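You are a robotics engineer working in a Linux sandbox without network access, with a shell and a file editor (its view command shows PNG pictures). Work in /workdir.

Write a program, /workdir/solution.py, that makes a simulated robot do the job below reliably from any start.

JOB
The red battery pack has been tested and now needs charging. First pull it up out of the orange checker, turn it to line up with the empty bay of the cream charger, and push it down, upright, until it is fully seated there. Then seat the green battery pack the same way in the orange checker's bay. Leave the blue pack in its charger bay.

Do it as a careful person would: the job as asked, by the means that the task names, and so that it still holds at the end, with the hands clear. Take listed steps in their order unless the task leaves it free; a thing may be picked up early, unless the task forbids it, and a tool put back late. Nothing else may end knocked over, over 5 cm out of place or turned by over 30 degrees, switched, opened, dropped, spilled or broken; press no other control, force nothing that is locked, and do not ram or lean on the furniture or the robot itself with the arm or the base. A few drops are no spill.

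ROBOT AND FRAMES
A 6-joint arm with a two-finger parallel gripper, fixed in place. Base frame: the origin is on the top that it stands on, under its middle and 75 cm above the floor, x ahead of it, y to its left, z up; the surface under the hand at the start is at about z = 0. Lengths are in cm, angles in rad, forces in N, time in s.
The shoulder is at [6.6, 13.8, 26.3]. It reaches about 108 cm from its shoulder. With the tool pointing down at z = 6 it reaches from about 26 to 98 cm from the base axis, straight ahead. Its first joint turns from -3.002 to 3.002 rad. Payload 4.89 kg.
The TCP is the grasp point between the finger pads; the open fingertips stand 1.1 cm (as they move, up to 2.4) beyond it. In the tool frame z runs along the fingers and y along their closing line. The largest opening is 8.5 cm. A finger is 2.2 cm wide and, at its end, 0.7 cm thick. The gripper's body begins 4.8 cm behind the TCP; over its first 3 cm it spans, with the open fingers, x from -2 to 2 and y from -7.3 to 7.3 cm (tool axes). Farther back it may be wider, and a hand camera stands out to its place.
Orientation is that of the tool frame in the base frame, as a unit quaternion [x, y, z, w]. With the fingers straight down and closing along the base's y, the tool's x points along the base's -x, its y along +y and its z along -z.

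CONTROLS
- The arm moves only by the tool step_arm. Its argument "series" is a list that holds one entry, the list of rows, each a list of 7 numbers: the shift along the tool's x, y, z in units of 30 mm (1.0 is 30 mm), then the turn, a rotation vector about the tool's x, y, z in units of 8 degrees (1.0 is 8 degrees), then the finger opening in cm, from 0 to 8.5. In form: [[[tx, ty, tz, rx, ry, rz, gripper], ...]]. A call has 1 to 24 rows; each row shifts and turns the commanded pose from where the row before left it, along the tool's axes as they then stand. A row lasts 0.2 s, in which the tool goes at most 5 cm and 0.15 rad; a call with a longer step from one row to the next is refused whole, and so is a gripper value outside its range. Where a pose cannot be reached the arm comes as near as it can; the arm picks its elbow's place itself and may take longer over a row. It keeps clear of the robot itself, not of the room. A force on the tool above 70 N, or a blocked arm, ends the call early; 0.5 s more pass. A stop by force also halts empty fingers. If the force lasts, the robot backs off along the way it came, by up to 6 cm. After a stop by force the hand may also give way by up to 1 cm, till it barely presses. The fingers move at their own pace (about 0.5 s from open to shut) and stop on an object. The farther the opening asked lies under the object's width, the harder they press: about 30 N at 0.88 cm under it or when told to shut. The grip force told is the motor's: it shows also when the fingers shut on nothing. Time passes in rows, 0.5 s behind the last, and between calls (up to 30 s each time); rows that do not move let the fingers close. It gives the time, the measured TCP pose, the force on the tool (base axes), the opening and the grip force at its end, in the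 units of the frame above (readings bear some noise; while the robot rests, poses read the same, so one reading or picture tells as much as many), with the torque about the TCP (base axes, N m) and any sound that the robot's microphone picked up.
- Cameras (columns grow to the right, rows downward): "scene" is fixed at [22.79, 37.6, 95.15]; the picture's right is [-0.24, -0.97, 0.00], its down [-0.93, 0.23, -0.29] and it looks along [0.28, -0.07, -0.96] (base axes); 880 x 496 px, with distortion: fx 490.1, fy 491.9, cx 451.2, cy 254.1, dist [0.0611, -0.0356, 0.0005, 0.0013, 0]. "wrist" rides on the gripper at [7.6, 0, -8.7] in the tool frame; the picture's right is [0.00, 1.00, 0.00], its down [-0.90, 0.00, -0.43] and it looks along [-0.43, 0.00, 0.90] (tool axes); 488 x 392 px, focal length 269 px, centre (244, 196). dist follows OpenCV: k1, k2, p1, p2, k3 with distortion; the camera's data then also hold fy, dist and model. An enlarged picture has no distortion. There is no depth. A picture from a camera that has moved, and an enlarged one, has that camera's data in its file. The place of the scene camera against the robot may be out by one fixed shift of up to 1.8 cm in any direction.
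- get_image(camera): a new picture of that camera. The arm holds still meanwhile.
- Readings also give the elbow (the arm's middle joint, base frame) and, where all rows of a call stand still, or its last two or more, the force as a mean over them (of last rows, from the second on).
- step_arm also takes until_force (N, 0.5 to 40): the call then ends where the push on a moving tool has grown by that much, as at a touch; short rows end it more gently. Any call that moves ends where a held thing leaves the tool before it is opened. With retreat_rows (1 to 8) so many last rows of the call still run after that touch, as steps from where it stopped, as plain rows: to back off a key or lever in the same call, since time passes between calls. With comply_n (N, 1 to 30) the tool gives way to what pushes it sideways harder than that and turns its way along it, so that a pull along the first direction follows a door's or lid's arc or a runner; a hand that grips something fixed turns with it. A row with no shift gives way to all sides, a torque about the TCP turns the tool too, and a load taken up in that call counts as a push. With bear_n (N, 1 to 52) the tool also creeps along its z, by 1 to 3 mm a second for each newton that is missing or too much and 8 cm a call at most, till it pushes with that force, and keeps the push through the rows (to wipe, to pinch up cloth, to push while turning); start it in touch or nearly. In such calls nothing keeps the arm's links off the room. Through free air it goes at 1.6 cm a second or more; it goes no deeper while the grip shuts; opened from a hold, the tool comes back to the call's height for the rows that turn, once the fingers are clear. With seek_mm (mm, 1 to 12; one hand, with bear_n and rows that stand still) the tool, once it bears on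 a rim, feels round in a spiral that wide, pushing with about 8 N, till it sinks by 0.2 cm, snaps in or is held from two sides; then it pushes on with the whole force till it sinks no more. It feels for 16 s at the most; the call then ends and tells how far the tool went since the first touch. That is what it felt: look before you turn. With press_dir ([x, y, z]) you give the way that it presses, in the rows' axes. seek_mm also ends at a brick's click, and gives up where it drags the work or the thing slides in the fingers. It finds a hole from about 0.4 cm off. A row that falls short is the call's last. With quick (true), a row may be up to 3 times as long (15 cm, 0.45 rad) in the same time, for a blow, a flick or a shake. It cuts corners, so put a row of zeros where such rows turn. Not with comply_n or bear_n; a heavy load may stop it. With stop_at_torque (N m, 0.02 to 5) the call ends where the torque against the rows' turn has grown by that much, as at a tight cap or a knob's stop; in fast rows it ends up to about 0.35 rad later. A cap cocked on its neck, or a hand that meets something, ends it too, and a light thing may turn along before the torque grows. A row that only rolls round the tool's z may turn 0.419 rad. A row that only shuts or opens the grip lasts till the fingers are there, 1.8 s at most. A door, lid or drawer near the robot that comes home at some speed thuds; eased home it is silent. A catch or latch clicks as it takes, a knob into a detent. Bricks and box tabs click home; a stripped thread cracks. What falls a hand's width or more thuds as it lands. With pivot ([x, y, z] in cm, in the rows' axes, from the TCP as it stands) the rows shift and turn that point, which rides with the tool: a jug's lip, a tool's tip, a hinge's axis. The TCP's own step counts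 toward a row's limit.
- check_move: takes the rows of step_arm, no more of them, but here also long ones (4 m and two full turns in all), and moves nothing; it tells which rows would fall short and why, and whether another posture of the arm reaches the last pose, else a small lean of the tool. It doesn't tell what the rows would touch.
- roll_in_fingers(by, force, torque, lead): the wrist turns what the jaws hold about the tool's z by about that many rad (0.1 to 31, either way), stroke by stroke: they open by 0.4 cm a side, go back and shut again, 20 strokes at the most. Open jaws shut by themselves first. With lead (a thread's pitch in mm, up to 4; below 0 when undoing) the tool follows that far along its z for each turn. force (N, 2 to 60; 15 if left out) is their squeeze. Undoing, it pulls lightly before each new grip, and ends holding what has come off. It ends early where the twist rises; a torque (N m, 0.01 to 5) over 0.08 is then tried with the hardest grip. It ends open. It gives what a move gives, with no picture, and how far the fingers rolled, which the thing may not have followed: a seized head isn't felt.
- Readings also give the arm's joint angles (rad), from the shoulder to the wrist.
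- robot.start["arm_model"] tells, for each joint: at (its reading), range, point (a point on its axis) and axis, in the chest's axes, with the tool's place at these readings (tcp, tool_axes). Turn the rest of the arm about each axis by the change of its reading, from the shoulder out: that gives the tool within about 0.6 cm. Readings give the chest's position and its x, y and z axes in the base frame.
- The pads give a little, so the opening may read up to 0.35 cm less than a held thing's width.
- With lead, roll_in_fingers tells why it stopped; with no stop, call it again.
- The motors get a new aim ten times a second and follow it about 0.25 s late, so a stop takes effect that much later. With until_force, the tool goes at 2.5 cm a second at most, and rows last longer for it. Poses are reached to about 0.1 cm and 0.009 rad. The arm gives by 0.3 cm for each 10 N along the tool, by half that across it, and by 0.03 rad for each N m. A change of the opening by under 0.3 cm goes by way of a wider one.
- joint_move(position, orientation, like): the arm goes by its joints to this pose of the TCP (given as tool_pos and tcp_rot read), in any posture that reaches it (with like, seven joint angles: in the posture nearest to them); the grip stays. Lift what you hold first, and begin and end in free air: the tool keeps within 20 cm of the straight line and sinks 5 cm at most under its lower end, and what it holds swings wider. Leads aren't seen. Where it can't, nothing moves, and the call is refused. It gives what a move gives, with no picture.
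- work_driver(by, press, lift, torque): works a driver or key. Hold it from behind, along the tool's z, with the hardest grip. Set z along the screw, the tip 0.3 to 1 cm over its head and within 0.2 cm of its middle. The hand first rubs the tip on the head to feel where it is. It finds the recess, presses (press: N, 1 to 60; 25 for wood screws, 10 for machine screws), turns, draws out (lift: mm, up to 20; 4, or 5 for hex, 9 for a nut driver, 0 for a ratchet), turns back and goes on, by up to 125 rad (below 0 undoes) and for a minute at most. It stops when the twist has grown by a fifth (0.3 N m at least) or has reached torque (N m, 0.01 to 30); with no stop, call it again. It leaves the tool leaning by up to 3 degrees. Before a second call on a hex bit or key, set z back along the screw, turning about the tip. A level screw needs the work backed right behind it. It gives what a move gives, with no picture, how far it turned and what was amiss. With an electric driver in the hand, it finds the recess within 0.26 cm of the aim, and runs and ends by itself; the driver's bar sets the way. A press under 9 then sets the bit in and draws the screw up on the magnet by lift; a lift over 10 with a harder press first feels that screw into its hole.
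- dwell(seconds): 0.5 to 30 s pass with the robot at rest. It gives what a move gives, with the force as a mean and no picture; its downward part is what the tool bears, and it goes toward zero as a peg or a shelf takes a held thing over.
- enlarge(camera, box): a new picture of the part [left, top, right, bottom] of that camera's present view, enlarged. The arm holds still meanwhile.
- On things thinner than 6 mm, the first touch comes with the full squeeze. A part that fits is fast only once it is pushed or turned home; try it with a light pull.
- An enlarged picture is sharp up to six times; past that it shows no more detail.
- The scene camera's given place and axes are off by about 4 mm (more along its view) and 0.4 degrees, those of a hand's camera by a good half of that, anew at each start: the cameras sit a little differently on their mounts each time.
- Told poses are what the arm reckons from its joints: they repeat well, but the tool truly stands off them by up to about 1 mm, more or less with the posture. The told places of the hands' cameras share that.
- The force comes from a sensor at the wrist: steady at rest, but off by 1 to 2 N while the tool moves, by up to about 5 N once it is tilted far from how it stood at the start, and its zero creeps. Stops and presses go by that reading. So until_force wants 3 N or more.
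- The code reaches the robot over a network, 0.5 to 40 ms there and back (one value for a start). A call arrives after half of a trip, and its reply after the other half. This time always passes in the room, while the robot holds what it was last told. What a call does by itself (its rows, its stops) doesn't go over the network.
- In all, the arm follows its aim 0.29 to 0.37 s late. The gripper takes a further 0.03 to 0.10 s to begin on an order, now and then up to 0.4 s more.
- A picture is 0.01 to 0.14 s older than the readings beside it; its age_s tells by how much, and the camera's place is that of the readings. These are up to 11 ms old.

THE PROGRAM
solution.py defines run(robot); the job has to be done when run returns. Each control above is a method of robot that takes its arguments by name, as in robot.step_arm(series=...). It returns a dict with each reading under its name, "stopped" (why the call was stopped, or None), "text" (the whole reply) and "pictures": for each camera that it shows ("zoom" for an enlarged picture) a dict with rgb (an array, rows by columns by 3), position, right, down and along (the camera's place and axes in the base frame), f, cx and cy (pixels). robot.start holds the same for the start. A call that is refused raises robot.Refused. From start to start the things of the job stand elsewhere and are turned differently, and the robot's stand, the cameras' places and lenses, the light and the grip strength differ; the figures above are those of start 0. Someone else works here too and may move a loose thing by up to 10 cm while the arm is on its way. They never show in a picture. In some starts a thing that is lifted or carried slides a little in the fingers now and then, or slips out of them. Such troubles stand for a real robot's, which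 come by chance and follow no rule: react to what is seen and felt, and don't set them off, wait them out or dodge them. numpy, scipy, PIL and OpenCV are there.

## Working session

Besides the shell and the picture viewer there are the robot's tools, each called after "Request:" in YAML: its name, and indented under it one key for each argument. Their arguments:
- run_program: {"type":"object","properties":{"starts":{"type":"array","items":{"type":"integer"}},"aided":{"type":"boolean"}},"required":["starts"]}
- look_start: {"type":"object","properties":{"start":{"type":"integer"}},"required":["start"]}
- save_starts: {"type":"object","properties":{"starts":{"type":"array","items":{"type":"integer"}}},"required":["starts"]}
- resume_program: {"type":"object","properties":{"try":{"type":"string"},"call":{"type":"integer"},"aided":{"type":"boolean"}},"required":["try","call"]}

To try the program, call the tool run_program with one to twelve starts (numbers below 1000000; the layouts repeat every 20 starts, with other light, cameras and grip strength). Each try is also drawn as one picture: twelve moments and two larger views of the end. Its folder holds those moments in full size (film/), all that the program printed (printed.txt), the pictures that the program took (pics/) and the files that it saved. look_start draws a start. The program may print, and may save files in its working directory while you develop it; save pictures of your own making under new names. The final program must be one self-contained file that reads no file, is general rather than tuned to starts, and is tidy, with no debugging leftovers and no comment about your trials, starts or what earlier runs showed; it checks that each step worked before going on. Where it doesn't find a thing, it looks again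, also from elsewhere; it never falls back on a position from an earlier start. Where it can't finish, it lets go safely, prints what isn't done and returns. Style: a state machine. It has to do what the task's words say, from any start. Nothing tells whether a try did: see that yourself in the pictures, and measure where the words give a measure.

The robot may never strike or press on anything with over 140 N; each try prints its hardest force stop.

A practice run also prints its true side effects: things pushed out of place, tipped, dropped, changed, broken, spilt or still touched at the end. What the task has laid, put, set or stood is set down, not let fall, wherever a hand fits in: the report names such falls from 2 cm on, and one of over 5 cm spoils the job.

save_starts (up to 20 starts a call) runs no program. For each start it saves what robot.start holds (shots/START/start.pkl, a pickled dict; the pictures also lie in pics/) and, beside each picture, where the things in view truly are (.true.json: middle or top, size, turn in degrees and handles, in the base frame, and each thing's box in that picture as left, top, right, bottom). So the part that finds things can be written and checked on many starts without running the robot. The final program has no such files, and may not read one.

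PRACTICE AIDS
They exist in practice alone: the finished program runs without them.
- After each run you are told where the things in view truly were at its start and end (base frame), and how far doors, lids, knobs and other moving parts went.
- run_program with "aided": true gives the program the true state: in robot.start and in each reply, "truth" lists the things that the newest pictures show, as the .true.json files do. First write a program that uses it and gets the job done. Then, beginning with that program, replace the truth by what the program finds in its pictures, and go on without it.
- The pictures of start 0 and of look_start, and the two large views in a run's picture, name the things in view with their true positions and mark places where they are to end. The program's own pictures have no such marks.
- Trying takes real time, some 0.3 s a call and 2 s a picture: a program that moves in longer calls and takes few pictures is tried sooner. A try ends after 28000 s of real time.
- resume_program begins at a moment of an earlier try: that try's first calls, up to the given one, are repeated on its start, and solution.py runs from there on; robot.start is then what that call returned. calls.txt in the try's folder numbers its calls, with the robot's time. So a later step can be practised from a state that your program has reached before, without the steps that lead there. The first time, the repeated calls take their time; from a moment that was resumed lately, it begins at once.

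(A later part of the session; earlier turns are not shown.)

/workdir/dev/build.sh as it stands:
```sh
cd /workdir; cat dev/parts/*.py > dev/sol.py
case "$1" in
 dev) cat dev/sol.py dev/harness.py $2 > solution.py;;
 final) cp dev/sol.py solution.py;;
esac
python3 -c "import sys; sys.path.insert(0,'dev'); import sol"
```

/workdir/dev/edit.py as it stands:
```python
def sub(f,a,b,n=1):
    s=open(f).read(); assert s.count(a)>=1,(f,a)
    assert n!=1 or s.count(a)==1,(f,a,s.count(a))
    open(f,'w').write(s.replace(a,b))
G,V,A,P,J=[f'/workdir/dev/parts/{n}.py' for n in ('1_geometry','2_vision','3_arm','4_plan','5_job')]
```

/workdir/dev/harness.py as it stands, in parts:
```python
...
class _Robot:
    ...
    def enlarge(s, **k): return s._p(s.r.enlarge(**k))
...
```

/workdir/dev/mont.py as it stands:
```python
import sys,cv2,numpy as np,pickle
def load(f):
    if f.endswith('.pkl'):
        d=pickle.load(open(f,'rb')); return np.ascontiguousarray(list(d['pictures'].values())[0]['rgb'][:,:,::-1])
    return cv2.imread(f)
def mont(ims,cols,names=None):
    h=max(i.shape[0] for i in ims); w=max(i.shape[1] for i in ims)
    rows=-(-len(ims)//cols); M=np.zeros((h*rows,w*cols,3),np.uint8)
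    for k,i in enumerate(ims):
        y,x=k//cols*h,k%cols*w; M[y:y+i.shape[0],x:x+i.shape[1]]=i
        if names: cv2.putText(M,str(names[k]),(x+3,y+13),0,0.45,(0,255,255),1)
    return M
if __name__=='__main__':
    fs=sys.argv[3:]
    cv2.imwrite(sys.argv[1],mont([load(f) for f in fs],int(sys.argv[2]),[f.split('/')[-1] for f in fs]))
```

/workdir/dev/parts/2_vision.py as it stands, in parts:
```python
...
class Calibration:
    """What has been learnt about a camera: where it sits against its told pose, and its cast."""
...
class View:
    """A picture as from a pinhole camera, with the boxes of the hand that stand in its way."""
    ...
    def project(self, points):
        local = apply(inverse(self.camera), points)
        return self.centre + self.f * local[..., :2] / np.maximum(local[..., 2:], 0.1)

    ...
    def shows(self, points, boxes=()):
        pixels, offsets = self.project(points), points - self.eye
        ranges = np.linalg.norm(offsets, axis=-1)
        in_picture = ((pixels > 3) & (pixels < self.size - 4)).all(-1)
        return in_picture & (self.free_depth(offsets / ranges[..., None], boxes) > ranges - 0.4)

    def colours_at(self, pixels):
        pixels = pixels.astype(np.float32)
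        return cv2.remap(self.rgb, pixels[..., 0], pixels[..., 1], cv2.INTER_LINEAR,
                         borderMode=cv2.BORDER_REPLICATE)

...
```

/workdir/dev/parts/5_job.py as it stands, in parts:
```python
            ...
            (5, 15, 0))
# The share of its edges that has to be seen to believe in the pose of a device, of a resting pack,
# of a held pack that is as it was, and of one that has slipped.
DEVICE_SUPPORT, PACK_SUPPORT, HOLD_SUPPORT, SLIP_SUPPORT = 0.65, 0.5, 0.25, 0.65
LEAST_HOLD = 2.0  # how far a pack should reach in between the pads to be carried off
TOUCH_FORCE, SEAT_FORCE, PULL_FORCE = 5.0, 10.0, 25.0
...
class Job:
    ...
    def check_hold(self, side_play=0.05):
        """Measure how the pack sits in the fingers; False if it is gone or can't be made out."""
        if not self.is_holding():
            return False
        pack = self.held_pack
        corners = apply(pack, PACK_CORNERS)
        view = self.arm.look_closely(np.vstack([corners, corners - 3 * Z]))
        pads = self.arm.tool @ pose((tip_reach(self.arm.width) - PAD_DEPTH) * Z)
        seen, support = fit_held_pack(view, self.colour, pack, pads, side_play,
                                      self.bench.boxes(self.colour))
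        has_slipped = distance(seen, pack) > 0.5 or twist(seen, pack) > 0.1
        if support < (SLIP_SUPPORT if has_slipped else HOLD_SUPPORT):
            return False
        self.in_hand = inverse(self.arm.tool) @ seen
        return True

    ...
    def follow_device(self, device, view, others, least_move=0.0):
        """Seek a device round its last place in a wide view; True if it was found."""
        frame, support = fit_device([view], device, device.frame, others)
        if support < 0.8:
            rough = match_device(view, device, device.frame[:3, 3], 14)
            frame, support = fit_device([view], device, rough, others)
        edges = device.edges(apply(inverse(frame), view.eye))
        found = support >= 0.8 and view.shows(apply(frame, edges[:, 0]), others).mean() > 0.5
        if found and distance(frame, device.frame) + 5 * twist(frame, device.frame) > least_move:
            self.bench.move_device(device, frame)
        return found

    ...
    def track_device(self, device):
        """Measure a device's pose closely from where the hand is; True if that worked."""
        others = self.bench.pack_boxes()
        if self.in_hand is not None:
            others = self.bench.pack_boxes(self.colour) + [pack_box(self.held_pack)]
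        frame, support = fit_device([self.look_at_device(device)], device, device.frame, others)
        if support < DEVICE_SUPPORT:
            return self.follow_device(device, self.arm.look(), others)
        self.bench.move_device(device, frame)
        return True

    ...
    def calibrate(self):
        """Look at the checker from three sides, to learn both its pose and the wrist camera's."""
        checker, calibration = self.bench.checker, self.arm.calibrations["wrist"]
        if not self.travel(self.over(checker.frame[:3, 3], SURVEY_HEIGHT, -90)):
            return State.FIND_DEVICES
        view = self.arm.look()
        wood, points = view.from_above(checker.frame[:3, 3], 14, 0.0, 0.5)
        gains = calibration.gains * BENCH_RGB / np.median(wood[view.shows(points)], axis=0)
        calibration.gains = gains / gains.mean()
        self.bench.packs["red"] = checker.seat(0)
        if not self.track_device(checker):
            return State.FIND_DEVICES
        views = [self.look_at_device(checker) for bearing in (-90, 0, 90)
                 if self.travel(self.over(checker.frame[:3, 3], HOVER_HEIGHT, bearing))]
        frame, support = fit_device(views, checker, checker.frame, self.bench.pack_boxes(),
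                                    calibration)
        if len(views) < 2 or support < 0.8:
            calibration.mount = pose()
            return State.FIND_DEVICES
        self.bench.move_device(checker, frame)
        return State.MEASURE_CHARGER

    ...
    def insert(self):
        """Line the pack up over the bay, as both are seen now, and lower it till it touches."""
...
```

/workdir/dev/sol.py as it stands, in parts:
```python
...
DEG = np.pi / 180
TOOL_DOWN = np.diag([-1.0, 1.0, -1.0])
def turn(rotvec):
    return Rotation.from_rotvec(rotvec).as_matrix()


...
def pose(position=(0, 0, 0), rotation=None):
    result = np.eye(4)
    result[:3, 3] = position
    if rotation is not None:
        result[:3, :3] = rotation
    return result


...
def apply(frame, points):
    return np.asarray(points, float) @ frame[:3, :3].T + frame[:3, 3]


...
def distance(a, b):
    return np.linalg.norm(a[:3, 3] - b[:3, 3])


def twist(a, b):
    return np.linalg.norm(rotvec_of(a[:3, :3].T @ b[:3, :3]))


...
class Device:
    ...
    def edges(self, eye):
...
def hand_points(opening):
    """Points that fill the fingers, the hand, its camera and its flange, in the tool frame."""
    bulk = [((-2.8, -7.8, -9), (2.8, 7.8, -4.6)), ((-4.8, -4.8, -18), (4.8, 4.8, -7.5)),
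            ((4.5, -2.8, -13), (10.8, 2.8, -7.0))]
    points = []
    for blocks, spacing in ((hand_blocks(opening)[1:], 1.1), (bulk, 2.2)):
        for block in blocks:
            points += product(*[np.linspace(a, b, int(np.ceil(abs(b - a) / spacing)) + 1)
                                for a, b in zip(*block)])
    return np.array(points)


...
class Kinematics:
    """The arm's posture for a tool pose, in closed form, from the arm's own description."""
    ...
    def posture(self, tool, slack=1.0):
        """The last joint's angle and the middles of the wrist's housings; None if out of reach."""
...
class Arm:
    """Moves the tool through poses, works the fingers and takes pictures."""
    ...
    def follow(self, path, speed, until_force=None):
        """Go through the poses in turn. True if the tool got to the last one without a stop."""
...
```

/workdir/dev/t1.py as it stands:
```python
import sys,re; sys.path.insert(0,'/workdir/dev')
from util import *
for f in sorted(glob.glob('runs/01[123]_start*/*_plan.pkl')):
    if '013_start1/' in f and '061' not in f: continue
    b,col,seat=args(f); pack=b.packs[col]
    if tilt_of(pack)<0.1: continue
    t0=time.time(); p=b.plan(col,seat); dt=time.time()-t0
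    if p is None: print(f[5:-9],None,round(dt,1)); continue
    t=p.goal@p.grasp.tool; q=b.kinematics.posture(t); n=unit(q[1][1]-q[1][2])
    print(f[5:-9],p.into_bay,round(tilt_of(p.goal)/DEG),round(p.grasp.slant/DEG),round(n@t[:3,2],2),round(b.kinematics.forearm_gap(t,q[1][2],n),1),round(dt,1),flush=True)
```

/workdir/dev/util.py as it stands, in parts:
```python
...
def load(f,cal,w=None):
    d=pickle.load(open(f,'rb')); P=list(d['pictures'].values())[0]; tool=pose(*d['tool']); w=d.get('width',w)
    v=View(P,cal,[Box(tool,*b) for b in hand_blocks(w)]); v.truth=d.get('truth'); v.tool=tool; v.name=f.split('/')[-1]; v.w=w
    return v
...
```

View /workdir/runs/015_start1/film.png

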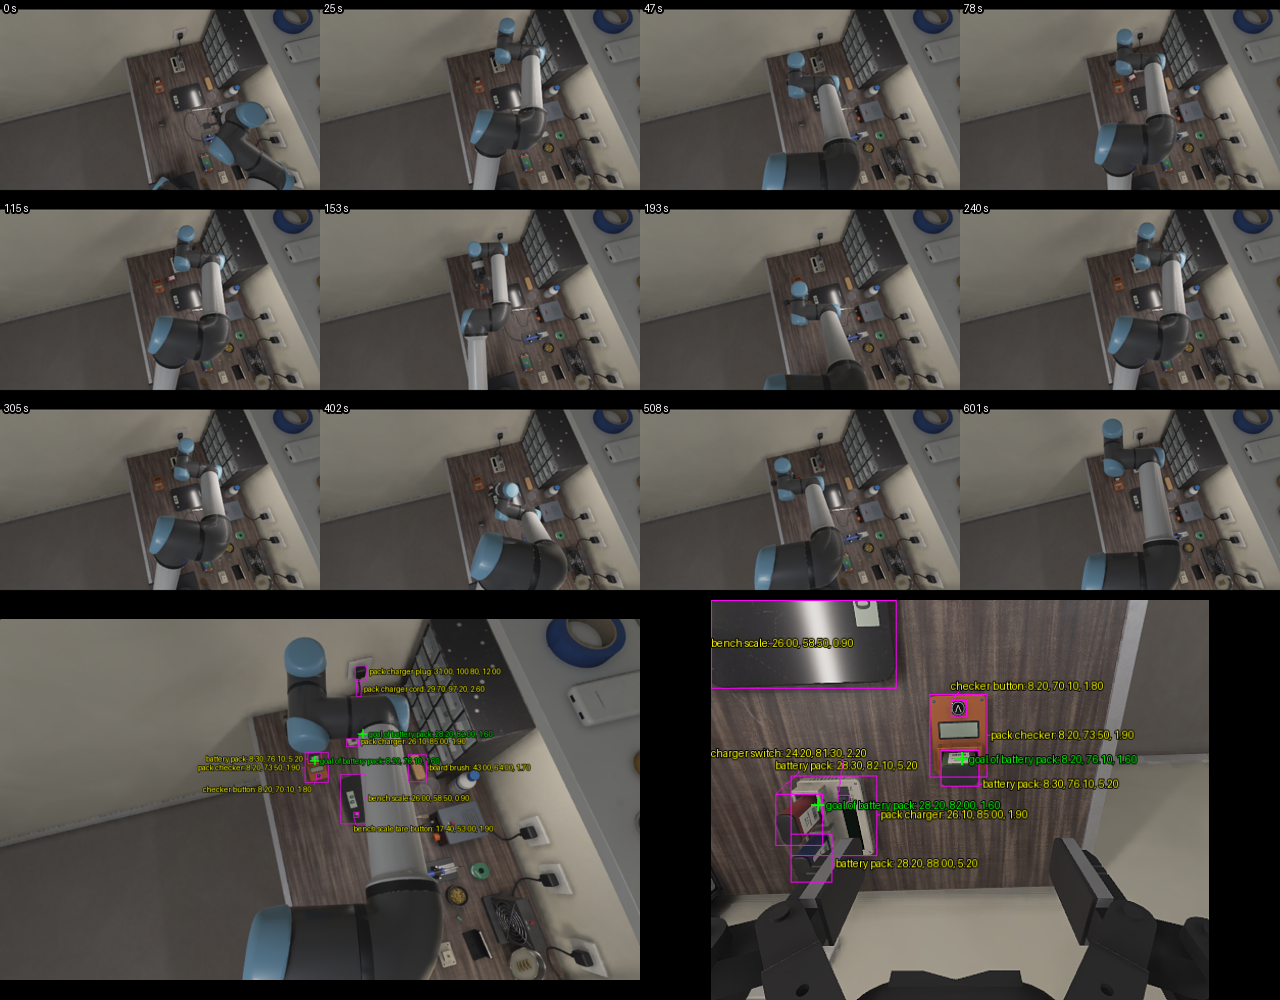

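```bash
cd /workdir && cat > dev/x_probe.py <<'E'

def run(robot):
    arm = Arm(robot); K = Kinematics(robot.start)
    sv = arm.start_views['scene']
    t0 = arm.tool
    for k, (lean, roll) in enumerate(((70, 90), (70, -90))):
        tool = pose([62, 25, 42], turn(-Y * lean * DEG) @ TOOL_DOWN @ turn(roll * DEG * Z))
        mid = pose([62, 25, 42], turn(-Y * lean * DEG) @ TOOL_DOWN)
        print(K.posture(tool) is not None, arm.follow([mid, tool], 15))
        px = sv.project(apply(arm.tool, np.array(list(product((-14, 14), (-8, 8), (3, -30))))))
        lo, hi = np.clip(px.min(0), 0, sv.size), np.clip(px.max(0), 0, sv.size)
        r = robot.enlarge(camera='scene', box=[int(v) for v in (*lo, *hi)])
        pickle.dump((r['pictures']['zoom'], arm.tool), open(f'hand{k}.pkl', 'wb'))
E
sh dev/build.sh dev dev/x_probe.py
```

```text
(no output)
```

Request:
run_program:
  starts: [0]
  aided: true

```text
start 0: the program ran to its end; ended at 12 s after 5 calls; force stops 0; side effects: none; picture: runs/016_start0/film.png
truly, at the start (base frame, cm): battery pack middle [54.6, 50.3, 5.2], turned -45.0 degrees; second charger bay top [74.4, 41.6, 1.6], turned -135.0 degrees; battery pack middle [32.7, 40.2, 3.6], turned -109.0 degrees; checker bay top [54.6, 50.3, 1.6], turned -45.0 degrees; soldering station switch middle [57.6, 1.1, 9.4], slid to 0.0 (shut 0.0, open 1.0); rubber foot middle [77.5, 12.1, 23.4], turned -150.0 degrees; soldering iron middle [42.5, -2.9, 4.2], turned -135.0 degrees; heat dial middle [53.0, 1.9, 2.7], turned to 0.0 degrees (shut 0.0, open 180.0); iron cord middle [42.9, 12.3, 0.7]; lid middle [72.5, 3.2, 14.4], turned -135.0 degrees; flux brush middle [54.3, 13.0, 0.4], turned -53.0 degrees; soldering station middle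 [59.8, -1.8, 4.4], turned -135.0 degrees; rubber foot middle [80.4, 11.6, 23.4], turned -138.0 degrees; iron stand middle [41.7, -2.1, 2.9], turned -135.0 degrees; bench scale tare button middle [46.2, 28.7, 1.9], slid to -0.0 (shut 0.0, open 0.2); top right parts cabinet drawer middle [81.8, 8.7, 24.8], slid to 0.0 (shut 0.0, open 12.5)
truly, at the end (base frame, cm): battery pack middle [54.6, 50.3, 5.2], turned -45.0 degrees; second charger bay top [74.4, 41.6, 1.6], turned -135.0 degrees; battery pack middle [32.7, 40.2, 3.6], turned -109.0 degrees; checker bay top [54.6, 50.3, 1.6], turned -45.0 degrees; rubber foot middle [77.5, 12.1, 23.4], turned -150.0 degrees; rubber foot middle [80.4, 11.6, 23.4], turned -138.0 degrees; nylon bush middle [84.8, 19.4, 23.4], turned -124.0 degrees; top right parts cabinet drawer middle [81.8, 8.7, 24.8], slid to 0.0 (shut 0.0, open 12.5); nylon bush middle [87.0, 18.2, 23.4], turned -141.0 degrees; top third parts cabinet drawer middle [88.6, 15.5, 24.8], slid to 0.0 (shut 0.0, open 12.5); washer middle [79.5, 12.7, 15.9], turned -122.0 degrees; second right parts cabinet drawer middle [81.8, 8.7, 17.5], slid to 0.0 (shut 0.0, open 12.5); nut middle [86.3, 19.5, 16.2], turned -81.0 degrees; second third parts cabinet drawer middle [88.6, 15.5, 17.5], slid to 0.0 (shut 0.0, open 12.5); top second parts cabinet drawer middle [95.5, 22.4, 24.8], slid to 0.0 (shut 0.0, open 12.5); eight-pin header middle [78.3, 12.7, 8.6], turned -150.0 degrees
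truly, parts that move: soldering station switch slides from 0 (shut) to 10 (open) mm: 0 at the start, 0 to 0 on the way, 0 at the end; heat dial turns from 0 (shut) to 180 (open) degrees: 0 at the start, 0 to 0 on the way, 0 at the end; bench scale tare button slides from 0 (shut) to 2 (open) mm: -0 at the start, -0 to -0 on the way, -0 at the end; top right parts cabinet drawer slides from 0 (shut) to 125 (open) mm: 0 at the start, 0 to 0 on the way, 0 at the end; top third parts cabinet drawer slides from 0 (shut) to 125 (open) mm: 0 at the start, 0 to 0 on the way, 0 at the end; second right parts cabinet drawer slides from 0 (shut) to 125 (open) mm: 0 at the start, 0 to 0 on the way, 0 at the end; second third parts cabinet drawer slides from 0 (shut) to 125 (open) mm: 0 at the start, 0 to 0 on the way, 0 at the end; top second parts cabinet drawer slides from 0 (shut) to 125 (open) mm: 0 at the start, 0 to 0 on the way, 0 at the end
True True
True True
```

```bash
cd /workdir && python3 - <<'E'
import sys; sys.path.insert(0,'/workdir/dev')
from util import *
ims=[]
for k in (0,1):
    P,tool=pickle.load(open(f'runs/016_start0/hand{k}.pkl','rb')); v=View(P,Calibration())
    xs=np.arange(-14,14,0.04); zs=np.arange(-30,4,0.04); x,z=np.meshgrid(xs,zs)
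    im=v.colours_at(v.project(apply(tool,np.stack([x,0*x,z],-1)))); im=np.ascontiguousarray(np.clip(255*(im/255)**0.6,0,255).astype(np.uint8)[:,:,::-1])
    for p in hand_points(8.5): cv2.circle(im,(int((p[0]+14)/0.04),int((p[2]+30)/0.04)),2,(0,255,255),-1)
    ims.append(im)
cv2.imwrite('dev/a.png',np.hstack(ims))
E
```

```text
(no output)
```

View /workdir/dev/a.png

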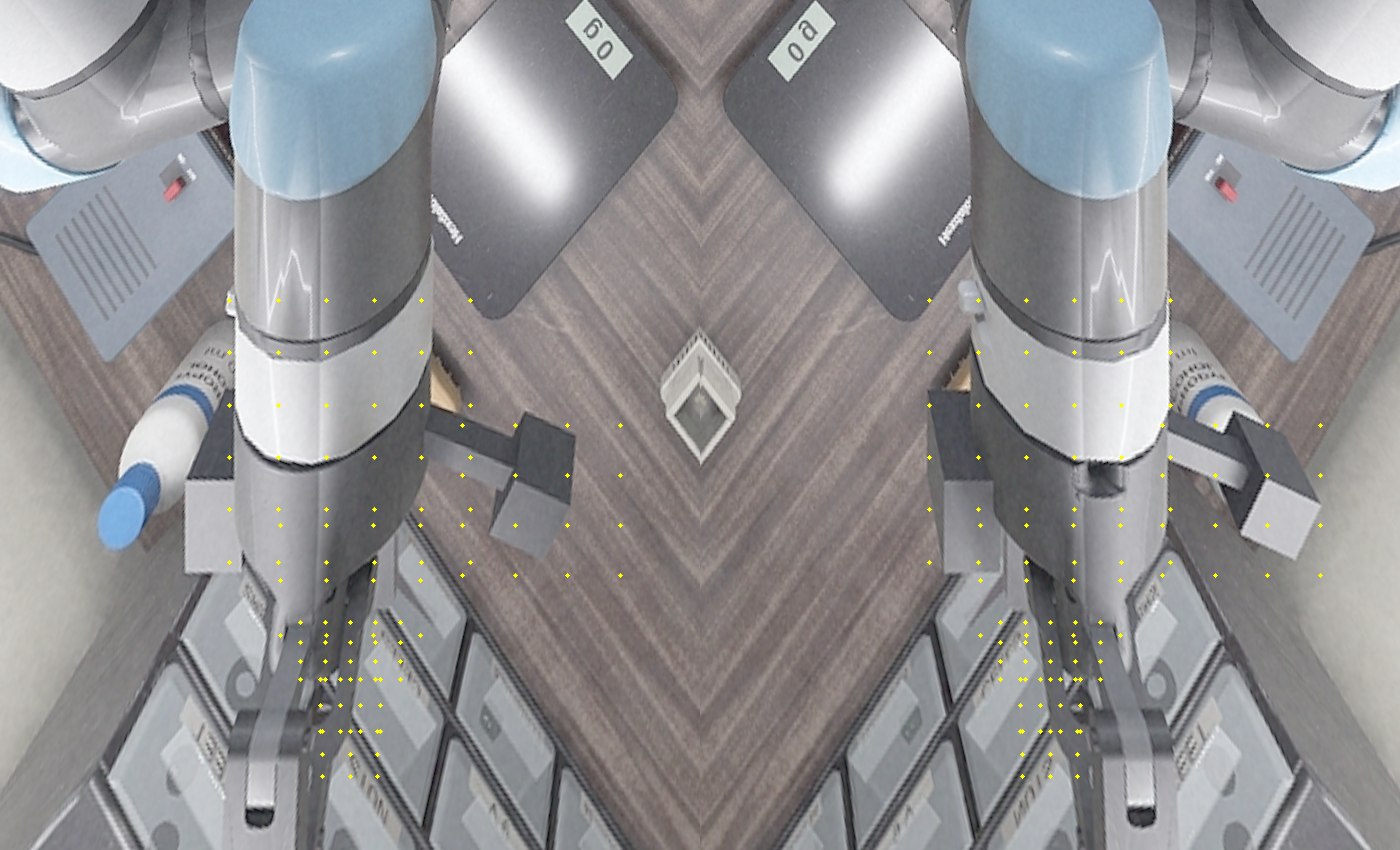

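```bash
cd /workdir && cat > dev/e6.py <<'E'
from edit import *
sub(G, '''    """Points that fill the fingers, the hand, its camera and its flange, in the tool frame."""
''', '''    """Points that fill the fingers, the hand and what is mounted on it, in the tool frame."""
''')
sub(G, '''            ((4.5, -2.8, -13), (10.8, 2.8, -7.0))]
''', '''            ((4.5, -2.8, -13), (10.8, 2.8, -7.0)), ((-6.2, -5, -13), (-4.8, 5, -7.8))]
''')
E
(cd dev && python3 e6.py); awk 'length>100' dev/parts/*.py; sh dev/build.sh dev dev/x_drop2.py; timeout 550 python3 dev/t1.py | awk '{n[$2" "$3]++; if ($6<m||m=="") m=$6; if($7>t)t=$7} END{for(k in n) print k,n[k]; print m,t}'
```

```text
False 0 46
False 90 38
True 0 8
8.2 3.4
```

Request:
run_program:
  starts: [11,4,17]
  aided: true

```text
start 11: the program ran to its end; ended at 387 s after 215 calls; force stops 0; side effects: none; picture: runs/017_start11/film.png
truly, at the start (base frame, cm): battery pack middle [54.6, 43.3, 5.2], turned -45.0 degrees; second charger bay top [74.4, 34.5, 1.6], turned -135.0 degrees; battery pack middle [32.6, 14.9, 3.6], turned 176.0 degrees; checker bay top [54.6, 43.3, 1.6], turned -45.0 degrees; rubber foot middle [77.5, 5.0, 23.4], turned -150.0 degrees; rubber foot middle [80.4, 4.5, 23.4], turned -138.0 degrees; bench scale tare button middle [46.2, 21.6, 1.9], slid to -0.0 (shut 0.0, open 0.2); bench scale middle [56.2, 19.5, 0.9], turned -135.0 degrees; washer middle [79.5, 5.6, 15.9], turned -122.0 degrees; top right parts cabinet drawer middle [81.8, 1.6, 24.8], slid to 0.0 (shut 0.0, open 12.5); soldering station switch middle [57.6, -6.0, 9.4], slid to 0.0 (shut 0.0, open 1.0); lid middle [72.5, -3.9, 14.4], turned -135.0 degrees; rinsing beaker middle [65.8, 5.0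, 3.8], turned -135.0 degrees; flux brush middle [54.3, 5.9, 0.4], turned -53.0 degrees; second right parts cabinet drawer middle [81.8, 1.6, 17.5], slid to 0.0 (shut 0.0, open 12.5); iron cord middle [42.9, 5.2, 0.7]
truly, at the end (base frame, cm): battery pack middle [74.6, 34.6, 5.2], turned -135.0 degrees; second charger bay top [74.4, 34.5, 1.6], turned -135.0 degrees; battery pack middle [54.6, 43.3, 5.2], turned -45.0 degrees; checker bay top [54.6, 43.3, 1.6], turned -45.0 degrees; checker button middle [50.3, 39.0, 1.8], slid to -0.0 (shut 0.0, open 0.2); pack checker middle [52.7, 41.5, 1.9], turned -45.0 degrees; charger switch middle [71.1, 36.9, 2.2], slid to 0.0 (shut 0.0, open 1.0); bench scale tare button middle [46.2, 21.6, 1.9], slid to -0.0 (shut 0.0, open 0.2); battery pack middle [78.7, 38.8, 5.2], turned -135.0 degrees; bench scale middle [56.2, 19.5, 0.9], turned -135.0 degrees; pack charger middle [75.0, 38.1, 1.9], turned -135.0 degrees; pack charger plug middle [89.7, 45.8, 12.0], turned -45.0 degrees; pack charger cord middle [86.2, 44.2, 2.6]; board brush middle [72.1, 11.3, 1.7], turned -135.0 degrees
truly, parts that move: bench scale tare button slides from 0 (shut) to 2 (open) mm: -0 at the start, -0 to -0 on the way, -0 at the end; top right parts cabinet drawer slides from 0 (shut) to 125 (open) mm: 0 at the start, 0 to 0 on the way, 0 at the end; soldering station switch slides from 0 (shut) to 10 (open) mm: 0 at the start, 0 to 0 on the way, 0 at the end; second right parts cabinet drawer slides from 0 (shut) to 125 (open) mm: 0 at the start, 0 to 0 on the way, 0 at the end; checker button slides from 0 (shut) to 2 (open) mm: -0 at the start, -0 to -0 on the way, -0 at the end; charger switch slides from 0 (shut) to 10 (open) mm: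 0 at the start, 0 to 0 on the way, 0 at the end; second second parts cabinet drawer slides from 0 (shut) to 125 (open) mm: 0 at the start, 0 to 0 on the way, 0 at the end; heat dial turns from 0 (shut) to 180 (open) degrees: 0 at the start, 0 to 0 on the way, 0 at the end
DROP red [ 2.59 -0.67  3.17]
SPOIL charger 7.836792654018302 3.316145146197597
SPOIL checker 7.5119808786984885 3.042984125085879
Done: the red pack is seated in the charger and the green pack in the checker.
surv find plan gras lift reco find plan gras lift carr set_ find plan gras lift carr set_ find plan gras lift carr carr inse put_ carr carr set_ find find plan gras lift carr carr inse pres chec find plan gras lift carr carr inse lift carr carr inse pres chec fina

start 4: the program ran to its end; ended at 316 s after 199 calls; force stops 0; side effects: none; picture: runs/017_start4/film.png
truly, at the start (base frame, cm): battery pack middle [65.2, 53.9, 5.2], turned -45.0 degrees; second charger bay top [85.0, 45.1, 1.6], turned -135.0 degrees; battery pack middle [43.9, 47.3, 3.6], turned -77.0 degrees; checker bay top [65.2, 53.9, 1.6], turned -45.0 degrees; fume extractor switch middle [52.0, -23.0, 15.2], slid to 0.0 (shut 0.0, open 1.0); soldering iron middle [53.1, 0.6, 4.2], turned -135.0 degrees; brass wool middle [50.2, -8.5, 2.0], slid to -0.0 (shut 0.0, open 1.0); fan rotor middle [51.6, -23.3, 8.1], turned to 0.0 degrees (shut 0.0, open 360.0); soldering station switch middle [68.2, 4.6, 9.4], slid to 0.0 (shut 0.0, open 1.0); brass wool tip cleaner middle [50.2, -8.5, 1.4], turned -135.0 degrees; iron stand middle [52.3, 1.4, 2.9], turned -135.0 degrees; fume extractor middle [51.6, -23.3, 7.3], turned -135.0 degrees; green motor driver board middle [35.0, -0.3, 2.5],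 turned -135.0 degrees; screw terminal middle [44.4, -12.2, 0.5], turned -102.0 degrees; wire offcut middle [39.8, -8.1, 0.1], turned 29.0 degrees; sprung jaw of the board holder middle [32.3, -3.0, 1.9], slid to 0.38 (shut 0.0, open 1.4)
truly, at the end (base frame, cm): battery pack middle [85.1, 45.2, 5.2], turned -135.0 degrees; second charger bay top [85.0, 45.1, 1.6], turned -135.0 degrees; battery pack middle [65.2, 53.9, 5.2], turned -45.0 degrees; checker bay top [65.2, 53.9, 1.6], turned -45.0 degrees; checker button middle [61.0, 49.7, 1.8], slid to -0.0 (shut 0.0, open 0.2); pack checker middle [63.4, 52.1, 1.9], turned -45.0 degrees; charger switch middle [81.7, 47.5, 2.2], slid to 0.0 (shut 0.0, open 1.0); bench scale tare button middle [56.8, 32.3, 1.9], slid to -0.0 (shut 0.0, open 0.2); battery pack middle [89.2, 49.4, 5.2], turned -135.0 degrees; bench scale middle [66.8, 30.1, 0.9], turned -135.0 degrees; pack charger middle [85.6, 48.7, 1.9], turned -135.0 degrees; pack charger plug middle [100.3, 56.5, 12.0], turned -45.0 degrees; pack charger cord middle [96.8, 54.8, 2.6]; nylon bush middle [95.4, 22.9, 23.4], turned -124.0 degrees; rubber foot middle [88.1, 15.7, 23.4], turned -150.0 degrees
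truly, parts that move: fume extractor switch slides from 0 (shut) to 10 (open) mm: 0 at the start, 0 to 0 on the way, 0 at the end; brass wool slides from 0 (shut) to 10 (open) mm: -0 at the start, -0 to -0 on the way, -0 at the end; fan rotor turns from 0 (shut) to 360 (open) degrees: 0 at the start, 0 to 0 on the way, 0 at the end; soldering station switch slides from 0 (shut) to 10 (open) mm: 0 at the start, 0 to 0 on the way, 0 at the end; sprung jaw of the board holder slides from 0 (shut) to 14 (open) mm: 3.8 at the start, 3.8 to 3.8 on the way, 3.8 at the end; checker button slides from 0 (shut) to 2 (open) mm: -0 at the start, -0 to -0 on the way, -0 at the end; charger switch slides from 0 (shut) to 10 (open) mm: 0 at the start, 0 to 0 on the way, 0 at the end; bench scale tare button slides from 0 (shut) to 2 (open) mm: -0 at the start, -0 to -0 on the way, -0 at the end
DROP red [ 1.67 -0.44  3.23]
SPOIL charger 9.798080625489504 3.849431376007466
The green pack has slipped; taking it afresh.
SPOIL checker 5.065179991383392 3.091849822254854
Done: the red pack is seated in the charger and the green pack in the checker.
surv find plan gras lift lift reco find plan gras lift carr lift carr carr put_ carr carr set_ find plan gras lift lift carr carr inse put_ carr carr set_ find find plan gras lift carr lift carr inse pres chec find plan gras lift reco find plan gras lift carr carr inse lift carr carr inse pres chec fina

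start 17: the program ran to its end; ended at 363 s after 239 calls; force stops 0; side effects: none; picture: runs/017_start17/film.png
truly, at the start (base frame, cm): battery pack middle [69.2, -3.0, 5.2], turned -90.0 degrees; second charger bay top [77.0, -23.2, 1.6], turned -180.0 degrees; battery pack middle [34.4, 3.8, 3.6], turned 78.0 degrees; checker bay top [69.2, -3.0, 1.6], turned -90.0 degrees; rubber foot middle [58.4, -46.3, 23.4], turned 165.0 degrees; lid middle [48.5, -49.0, 14.4], turned -180.0 degrees; top right parts cabinet drawer middle [59.0, -51.7, 24.8], slid to 0.0 (shut 0.0, open 12.5); soldering station switch middle [36.5, -40.0, 9.4], slid to 0.0 (shut 0.0, open 1.0); washer middle [60.2, -47.3, 15.9], turned -167.0 degrees; nylon bush middle [68.7, -46.2, 23.4], turned -169.0 degrees; second right parts cabinet drawer middle [59.0, -51.7, 17.5], slid to 0.0 (shut 0.0, open 12.5); rinsing beaker middle [50.0, -38.0, 3.8], turned -180.0 degrees; eight-pin header middle [59.3, -46.4, 8.6], turned 165.0 degrees; flux brush middle [42.5, -29.2, 0.4], turned -98.0 degrees; alcohol bottle middle [48.5, -49.0, 7.4], turned -180.0 degrees; bench scale middle [53.5, -21.0, 0.9], turned -180.0 degrees
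truly, at the end (base frame, cm): battery pack middle [77.2, -23.2, 5.2], turned 180.0 degrees; second charger bay top [77.0, -23.2, 1.6], turned -180.0 degrees; battery pack middle [69.3, -2.9, 5.2], turned -90.0 degrees; checker bay top [69.2, -2.9, 1.6], turned -90.0 degrees; checker button middle [63.2, -2.9, 1.8], slid to -0.0 (shut 0.0, open 0.2); pack checker middle [66.6, -2.9, 1.9], turned -90.0 degrees; charger switch middle [76.3, -19.2, 2.2], slid to -0.0 (shut 0.0, open 1.0); battery pack middle [83.0, -23.2, 5.2], turned -180.0 degrees; bench scale middle [53.5, -21.0, 0.9], turned -180.0 degrees; pack charger middle [80.0, -21.1, 1.9], turned -180.0 degrees; pack charger plug middle [95.8, -26.0, 12.0], turned -90.0 degrees; pack charger cord middle [92.2, -24.7, 2.6]; nylon bush middle [68.7, -46.2, 23.4], turned -169.0 degrees; board brush middle [59.0, -38.0, 1.7], turned -180.0 degrees; rubber foot middle [58.4, -46.3, 23.4], turned 165.0 degrees
truly, parts that move: top right parts cabinet drawer slides from 0 (shut) to 125 (open) mm: 0 at the start, 0 to 0 on the way, 0 at the end; soldering station switch slides from 0 (shut) to 10 (open) mm: 0 at the start, 0 to 0 on the way, 0 at the end; second right parts cabinet drawer slides from 0 (shut) to 125 (open) mm: 0 at the start, 0 to 0 on the way, 0 at the end; checker button slides from 0 (shut) to 2 (open) mm: -0 at the start, -0 to -0 on the way, -0 at the end; charger switch slides from 0 (shut) to 10 (open) mm: 0 at the start, 0 to 0 on the way, -0 at the end; bench scale tare button slides from 0 (shut) to 2 (open) mm: -0 at the start, -0 to -0 on the way, -0 at the end; second left parts cabinet drawer slides from 0 (shut) to 125 (open) mm: 0 at the start, 0 to 0 on the way, 0 at the end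; second second parts cabinet drawer slides from 0 (shut) to 125 (open) mm: 0 at the start, 0 to 0 on the way, 0 at the end
DROP red [ 4.46 -1.11  3.15]
SPOIL charger 4.409328463121728 3.1094458022192173
SPOIL checker 7.922431797656684 3.3905028041385084
Done: the red pack is seated in the charger and the green pack in the checker.
surv find plan gras lift reco find plan gras lift carr set_ find plan gras lift carr carr inse lift carr inse lift carr inse lift carr inse lift carr inse lift carr inse lift carr inse lift carr inse lift carr inse put_ carr carr set_ find find plan gras lift carr carr inse pres chec find plan gras lift carr carr inse lift carr carr carr inse pres chec fina
```

```bash
cd /workdir && for f in runs/0{08,10,15,17}_start*/log.txt; do echo -n "${f:5:11} "; awk '/^INSERT/{s=1;next} s&&/fit_device/{gsub(/\)/,"",$(NF-1)); printf "%s ", $(NF-1); s=0}' $f; echo -n " | final: ";  awk '/^FINAL/{s=1;next} s&&/fit_device/{gsub(/\)/,"",$(NF-1)); printf "%s ", $(NF-1)}' $f; echo -n " | meas: ";  awk '/^(MEAS|CALIB)/{s=1;next} s&&/fit_device/{gsub(/\)/,"",$(NF-1)); printf "%s ", $(NF-1); s=0}' $f; echo; done | cut -c1-200
```

```text
008_start1/ 1.00 0.99  | final: 1.00 1.00  | meas: 1.00 0.96 
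008_start11 1.00 0.99  | final: 1.00 1.00  | meas: 0.99 1.00 
008_start12 1.00 1.00  | final: 1.00 1.00  | meas: 1.00 1.00 
008_start14 1.00 0.99  | final: 0.91 1.00  | meas: 0.75 0.91 
008_start4/ 1.00 0.99  | final: 0.95 1.00  | meas: 0.91 1.00 
008_start5/ 1.00 0.99  | final: 1.00 1.00  | meas: 1.00 0.97 
008_start7/ 1.00 1.00  | final: 1.00 1.00  | meas: 0.97 0.91 
010_start13 1.00 0.97  | final: 1.00 1.00  | meas: 0.94 1.00 
010_start15 1.00 0.98  | final: 1.00 1.00  | meas: 0.88 0.72 
010_start16 1.00 1.00  | final: 1.00 1.00  | meas: 0.98 0.61 
010_start17 1.00 0.99  | final: 1.00 1.00  | meas: 1.00 1.00 
010_start5/ 1.00 1.00  | final: 1.00 1.00  | meas: 1.00 1.00 
010_start7/ 1.00 0.98  | final: 0.92 1.00  | meas: 0.97 1.00 
015_start1/ 0.57 0.61 0.59 0.56 0.62 0.60 0.58 0.55 0.00 1.00 1.00  | final: 1.00 1.00  | meas: 0.98 0.99 
015_start11 0.59 0.63 0.59 0.62 0.60 0.61 0.62 0.60 1.00 0.63 0.60 0.59 0.60 0.58 0.64 0.55 0.56 0.96 0.62 0.56 0.62 0.64 0.58 0.61 0.62 0.59 1.00 0.49 0.62 0.60 0.62 0.60 0.61 0.52 0.61 0.95 0.63 0.6
015_start13 0.53 0.47 0.55 0.57 0.49 0.46 0.54 0.50 1.00 0.98 0.98 0.27 0.28 0.28 0.30 0.29 0.29 0.27 0.28 0.43 1.00  | final: 1.00 1.00  | meas: 0.94 1.00 
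015_start7/ 0.40 1.00 0.27 0.30 0.32 0.31 0.31 0.31 0.30 0.29 0.38 0.98  | final: 0.92 1.00  | meas: 0.96 0.94 
017_start11 0.64 1.00 0.34 0.99  | final: 1.00 1.00  | meas: 0.99 1.00 
017_start17 0.70 0.74 0.71 0.73 0.76 0.72 0.71 0.72 1.00 1.00 0.36 1.00  | final: 1.00 1.00  | meas: 1.00 1.00 
017_start4/ 0.60 1.00 0.36 1.00  | final: 1.00 1.00  | meas: 0.95 1.00 
```

```bash
cd /workdir && for r in 010_start15 010_start16; do awk '/^MEAS/{s=1} /^SURVEY/{s=0} s&&/fit_device/' runs/$r/log.txt | cut -c1-100;  awk '/^INSERT/{s=1} s&&/fit_device/{print;exit}' runs/$r/log.txt; echo; done; awk '/^CALIB/{s=1} /^MEAS/{s=0} s&&/fit_device/' runs/008_start14/log.txt | cut -c1-100
```

```text
    fit_device #12 (<[26.1  88.45  0.  ] yaw -90 tilt 0>, 0.72) 0.3s
    fit_device #13 (<[ 8.02 76.56  0.  ] yaw 1 tilt 0>, 0.94) 0.1s
    fit_device #13 (<[26.11 90.09  0.  ] yaw -90 tilt 0>, 1.00) 0.2s
    fit_device #58 (<[26.11 90.12  0.  ] yaw -90 tilt 0>, 1.00) 0.1s

    fit_device #12 (<[ 88.83 -25.99   0.  ] yaw -180 tilt 0>, 0.61) 0.2s
    fit_device #13 (<[ 89.39 -26.     0.  ] yaw -180 tilt 0>, 0.69) 0.3s
    fit_device #13 (<[ 90.07 -25.99   0.  ] yaw -180 tilt 0>, 1.00) 0.1s
    fit_device #14 (<[76.41 -7.91  0.  ] yaw -93 tilt 0>, 0.81) 0.1s
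    fit_device #14 (<[ 90.06 -25.99   0.  ] yaw -180 tilt 0>, 1.00) 0.1s
    fit_device #42 (<[ 90.13 -25.99   0.  ] yaw -180 tilt 0>, 1.00) 0.1s

    fit_device #4 (<[ 8.82 56.54  0.  ] yaw 0 tilt 0>, 0.75) 0.3s
    fit_device #11 (<[ 8.01 56.64  0.  ] yaw 0 tilt 0>, 1.00) 0.7s
```

```bash
cd /workdir && cat > dev/e6.py <<'E'
from edit import *
sub(J, '''# The share of its edges that has to be seen to believe in the pose of a device, of a resting pack,
# of a held pack that is as it was, and of one that has slipped.
DEVICE_SUPPORT, PACK_SUPPORT, HOLD_SUPPORT, SLIP_SUPPORT = 0.65, 0.5, 0.25, 0.65
''', '''# The share of its edges that has to be seen to believe in the pose of a thing.
DEVICE_SUPPORT, MOVED_DEVICE_SUPPORT = 0.65, 0.8
PACK_SUPPORT, HELD_PACK_SUPPORT, SLIPPED_PACK_SUPPORT = 0.5, 0.25, 0.65
''')
sub(J, '(SLIP_SUPPORT if has_slipped else HOLD_SUPPORT)', '(SLIPPED_PACK_SUPPORT if has_slipped else HELD_PACK_SUPPORT)')
sub(J, '''        if support < 0.8:
            rough =''', '''        if support < MOVED_DEVICE_SUPPORT:
            rough =''')
sub(J, '''        found = support >= 0.8 and view.shows(apply(frame, edges[:, 0]), others).mean() > 0.5
''', '''        in_sight = view.shows(apply(frame, edges[:, 0]), others).mean()
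        found = support >= MOVED_DEVICE_SUPPORT and in_sight > 0.5
''')
sub(J, '''        if support < DEVICE_SUPPORT:
            return self.follow_device''', '''        has_moved = distance(frame, device.frame) + 5 * twist(frame, device.frame) > 0.4
        if support < (MOVED_DEVICE_SUPPORT if has_moved else DEVICE_SUPPORT):
            return self.follow_device''')
sub(J, "if len(views) < 2 or support < 0.8:", "if len(views) < 2 or support < MOVED_DEVICE_SUPPORT:")
E
(cd dev && python3 e6.py); awk 'length>100' dev/parts/*.py; sh dev/build.sh dev
```

```text
(no output)
```

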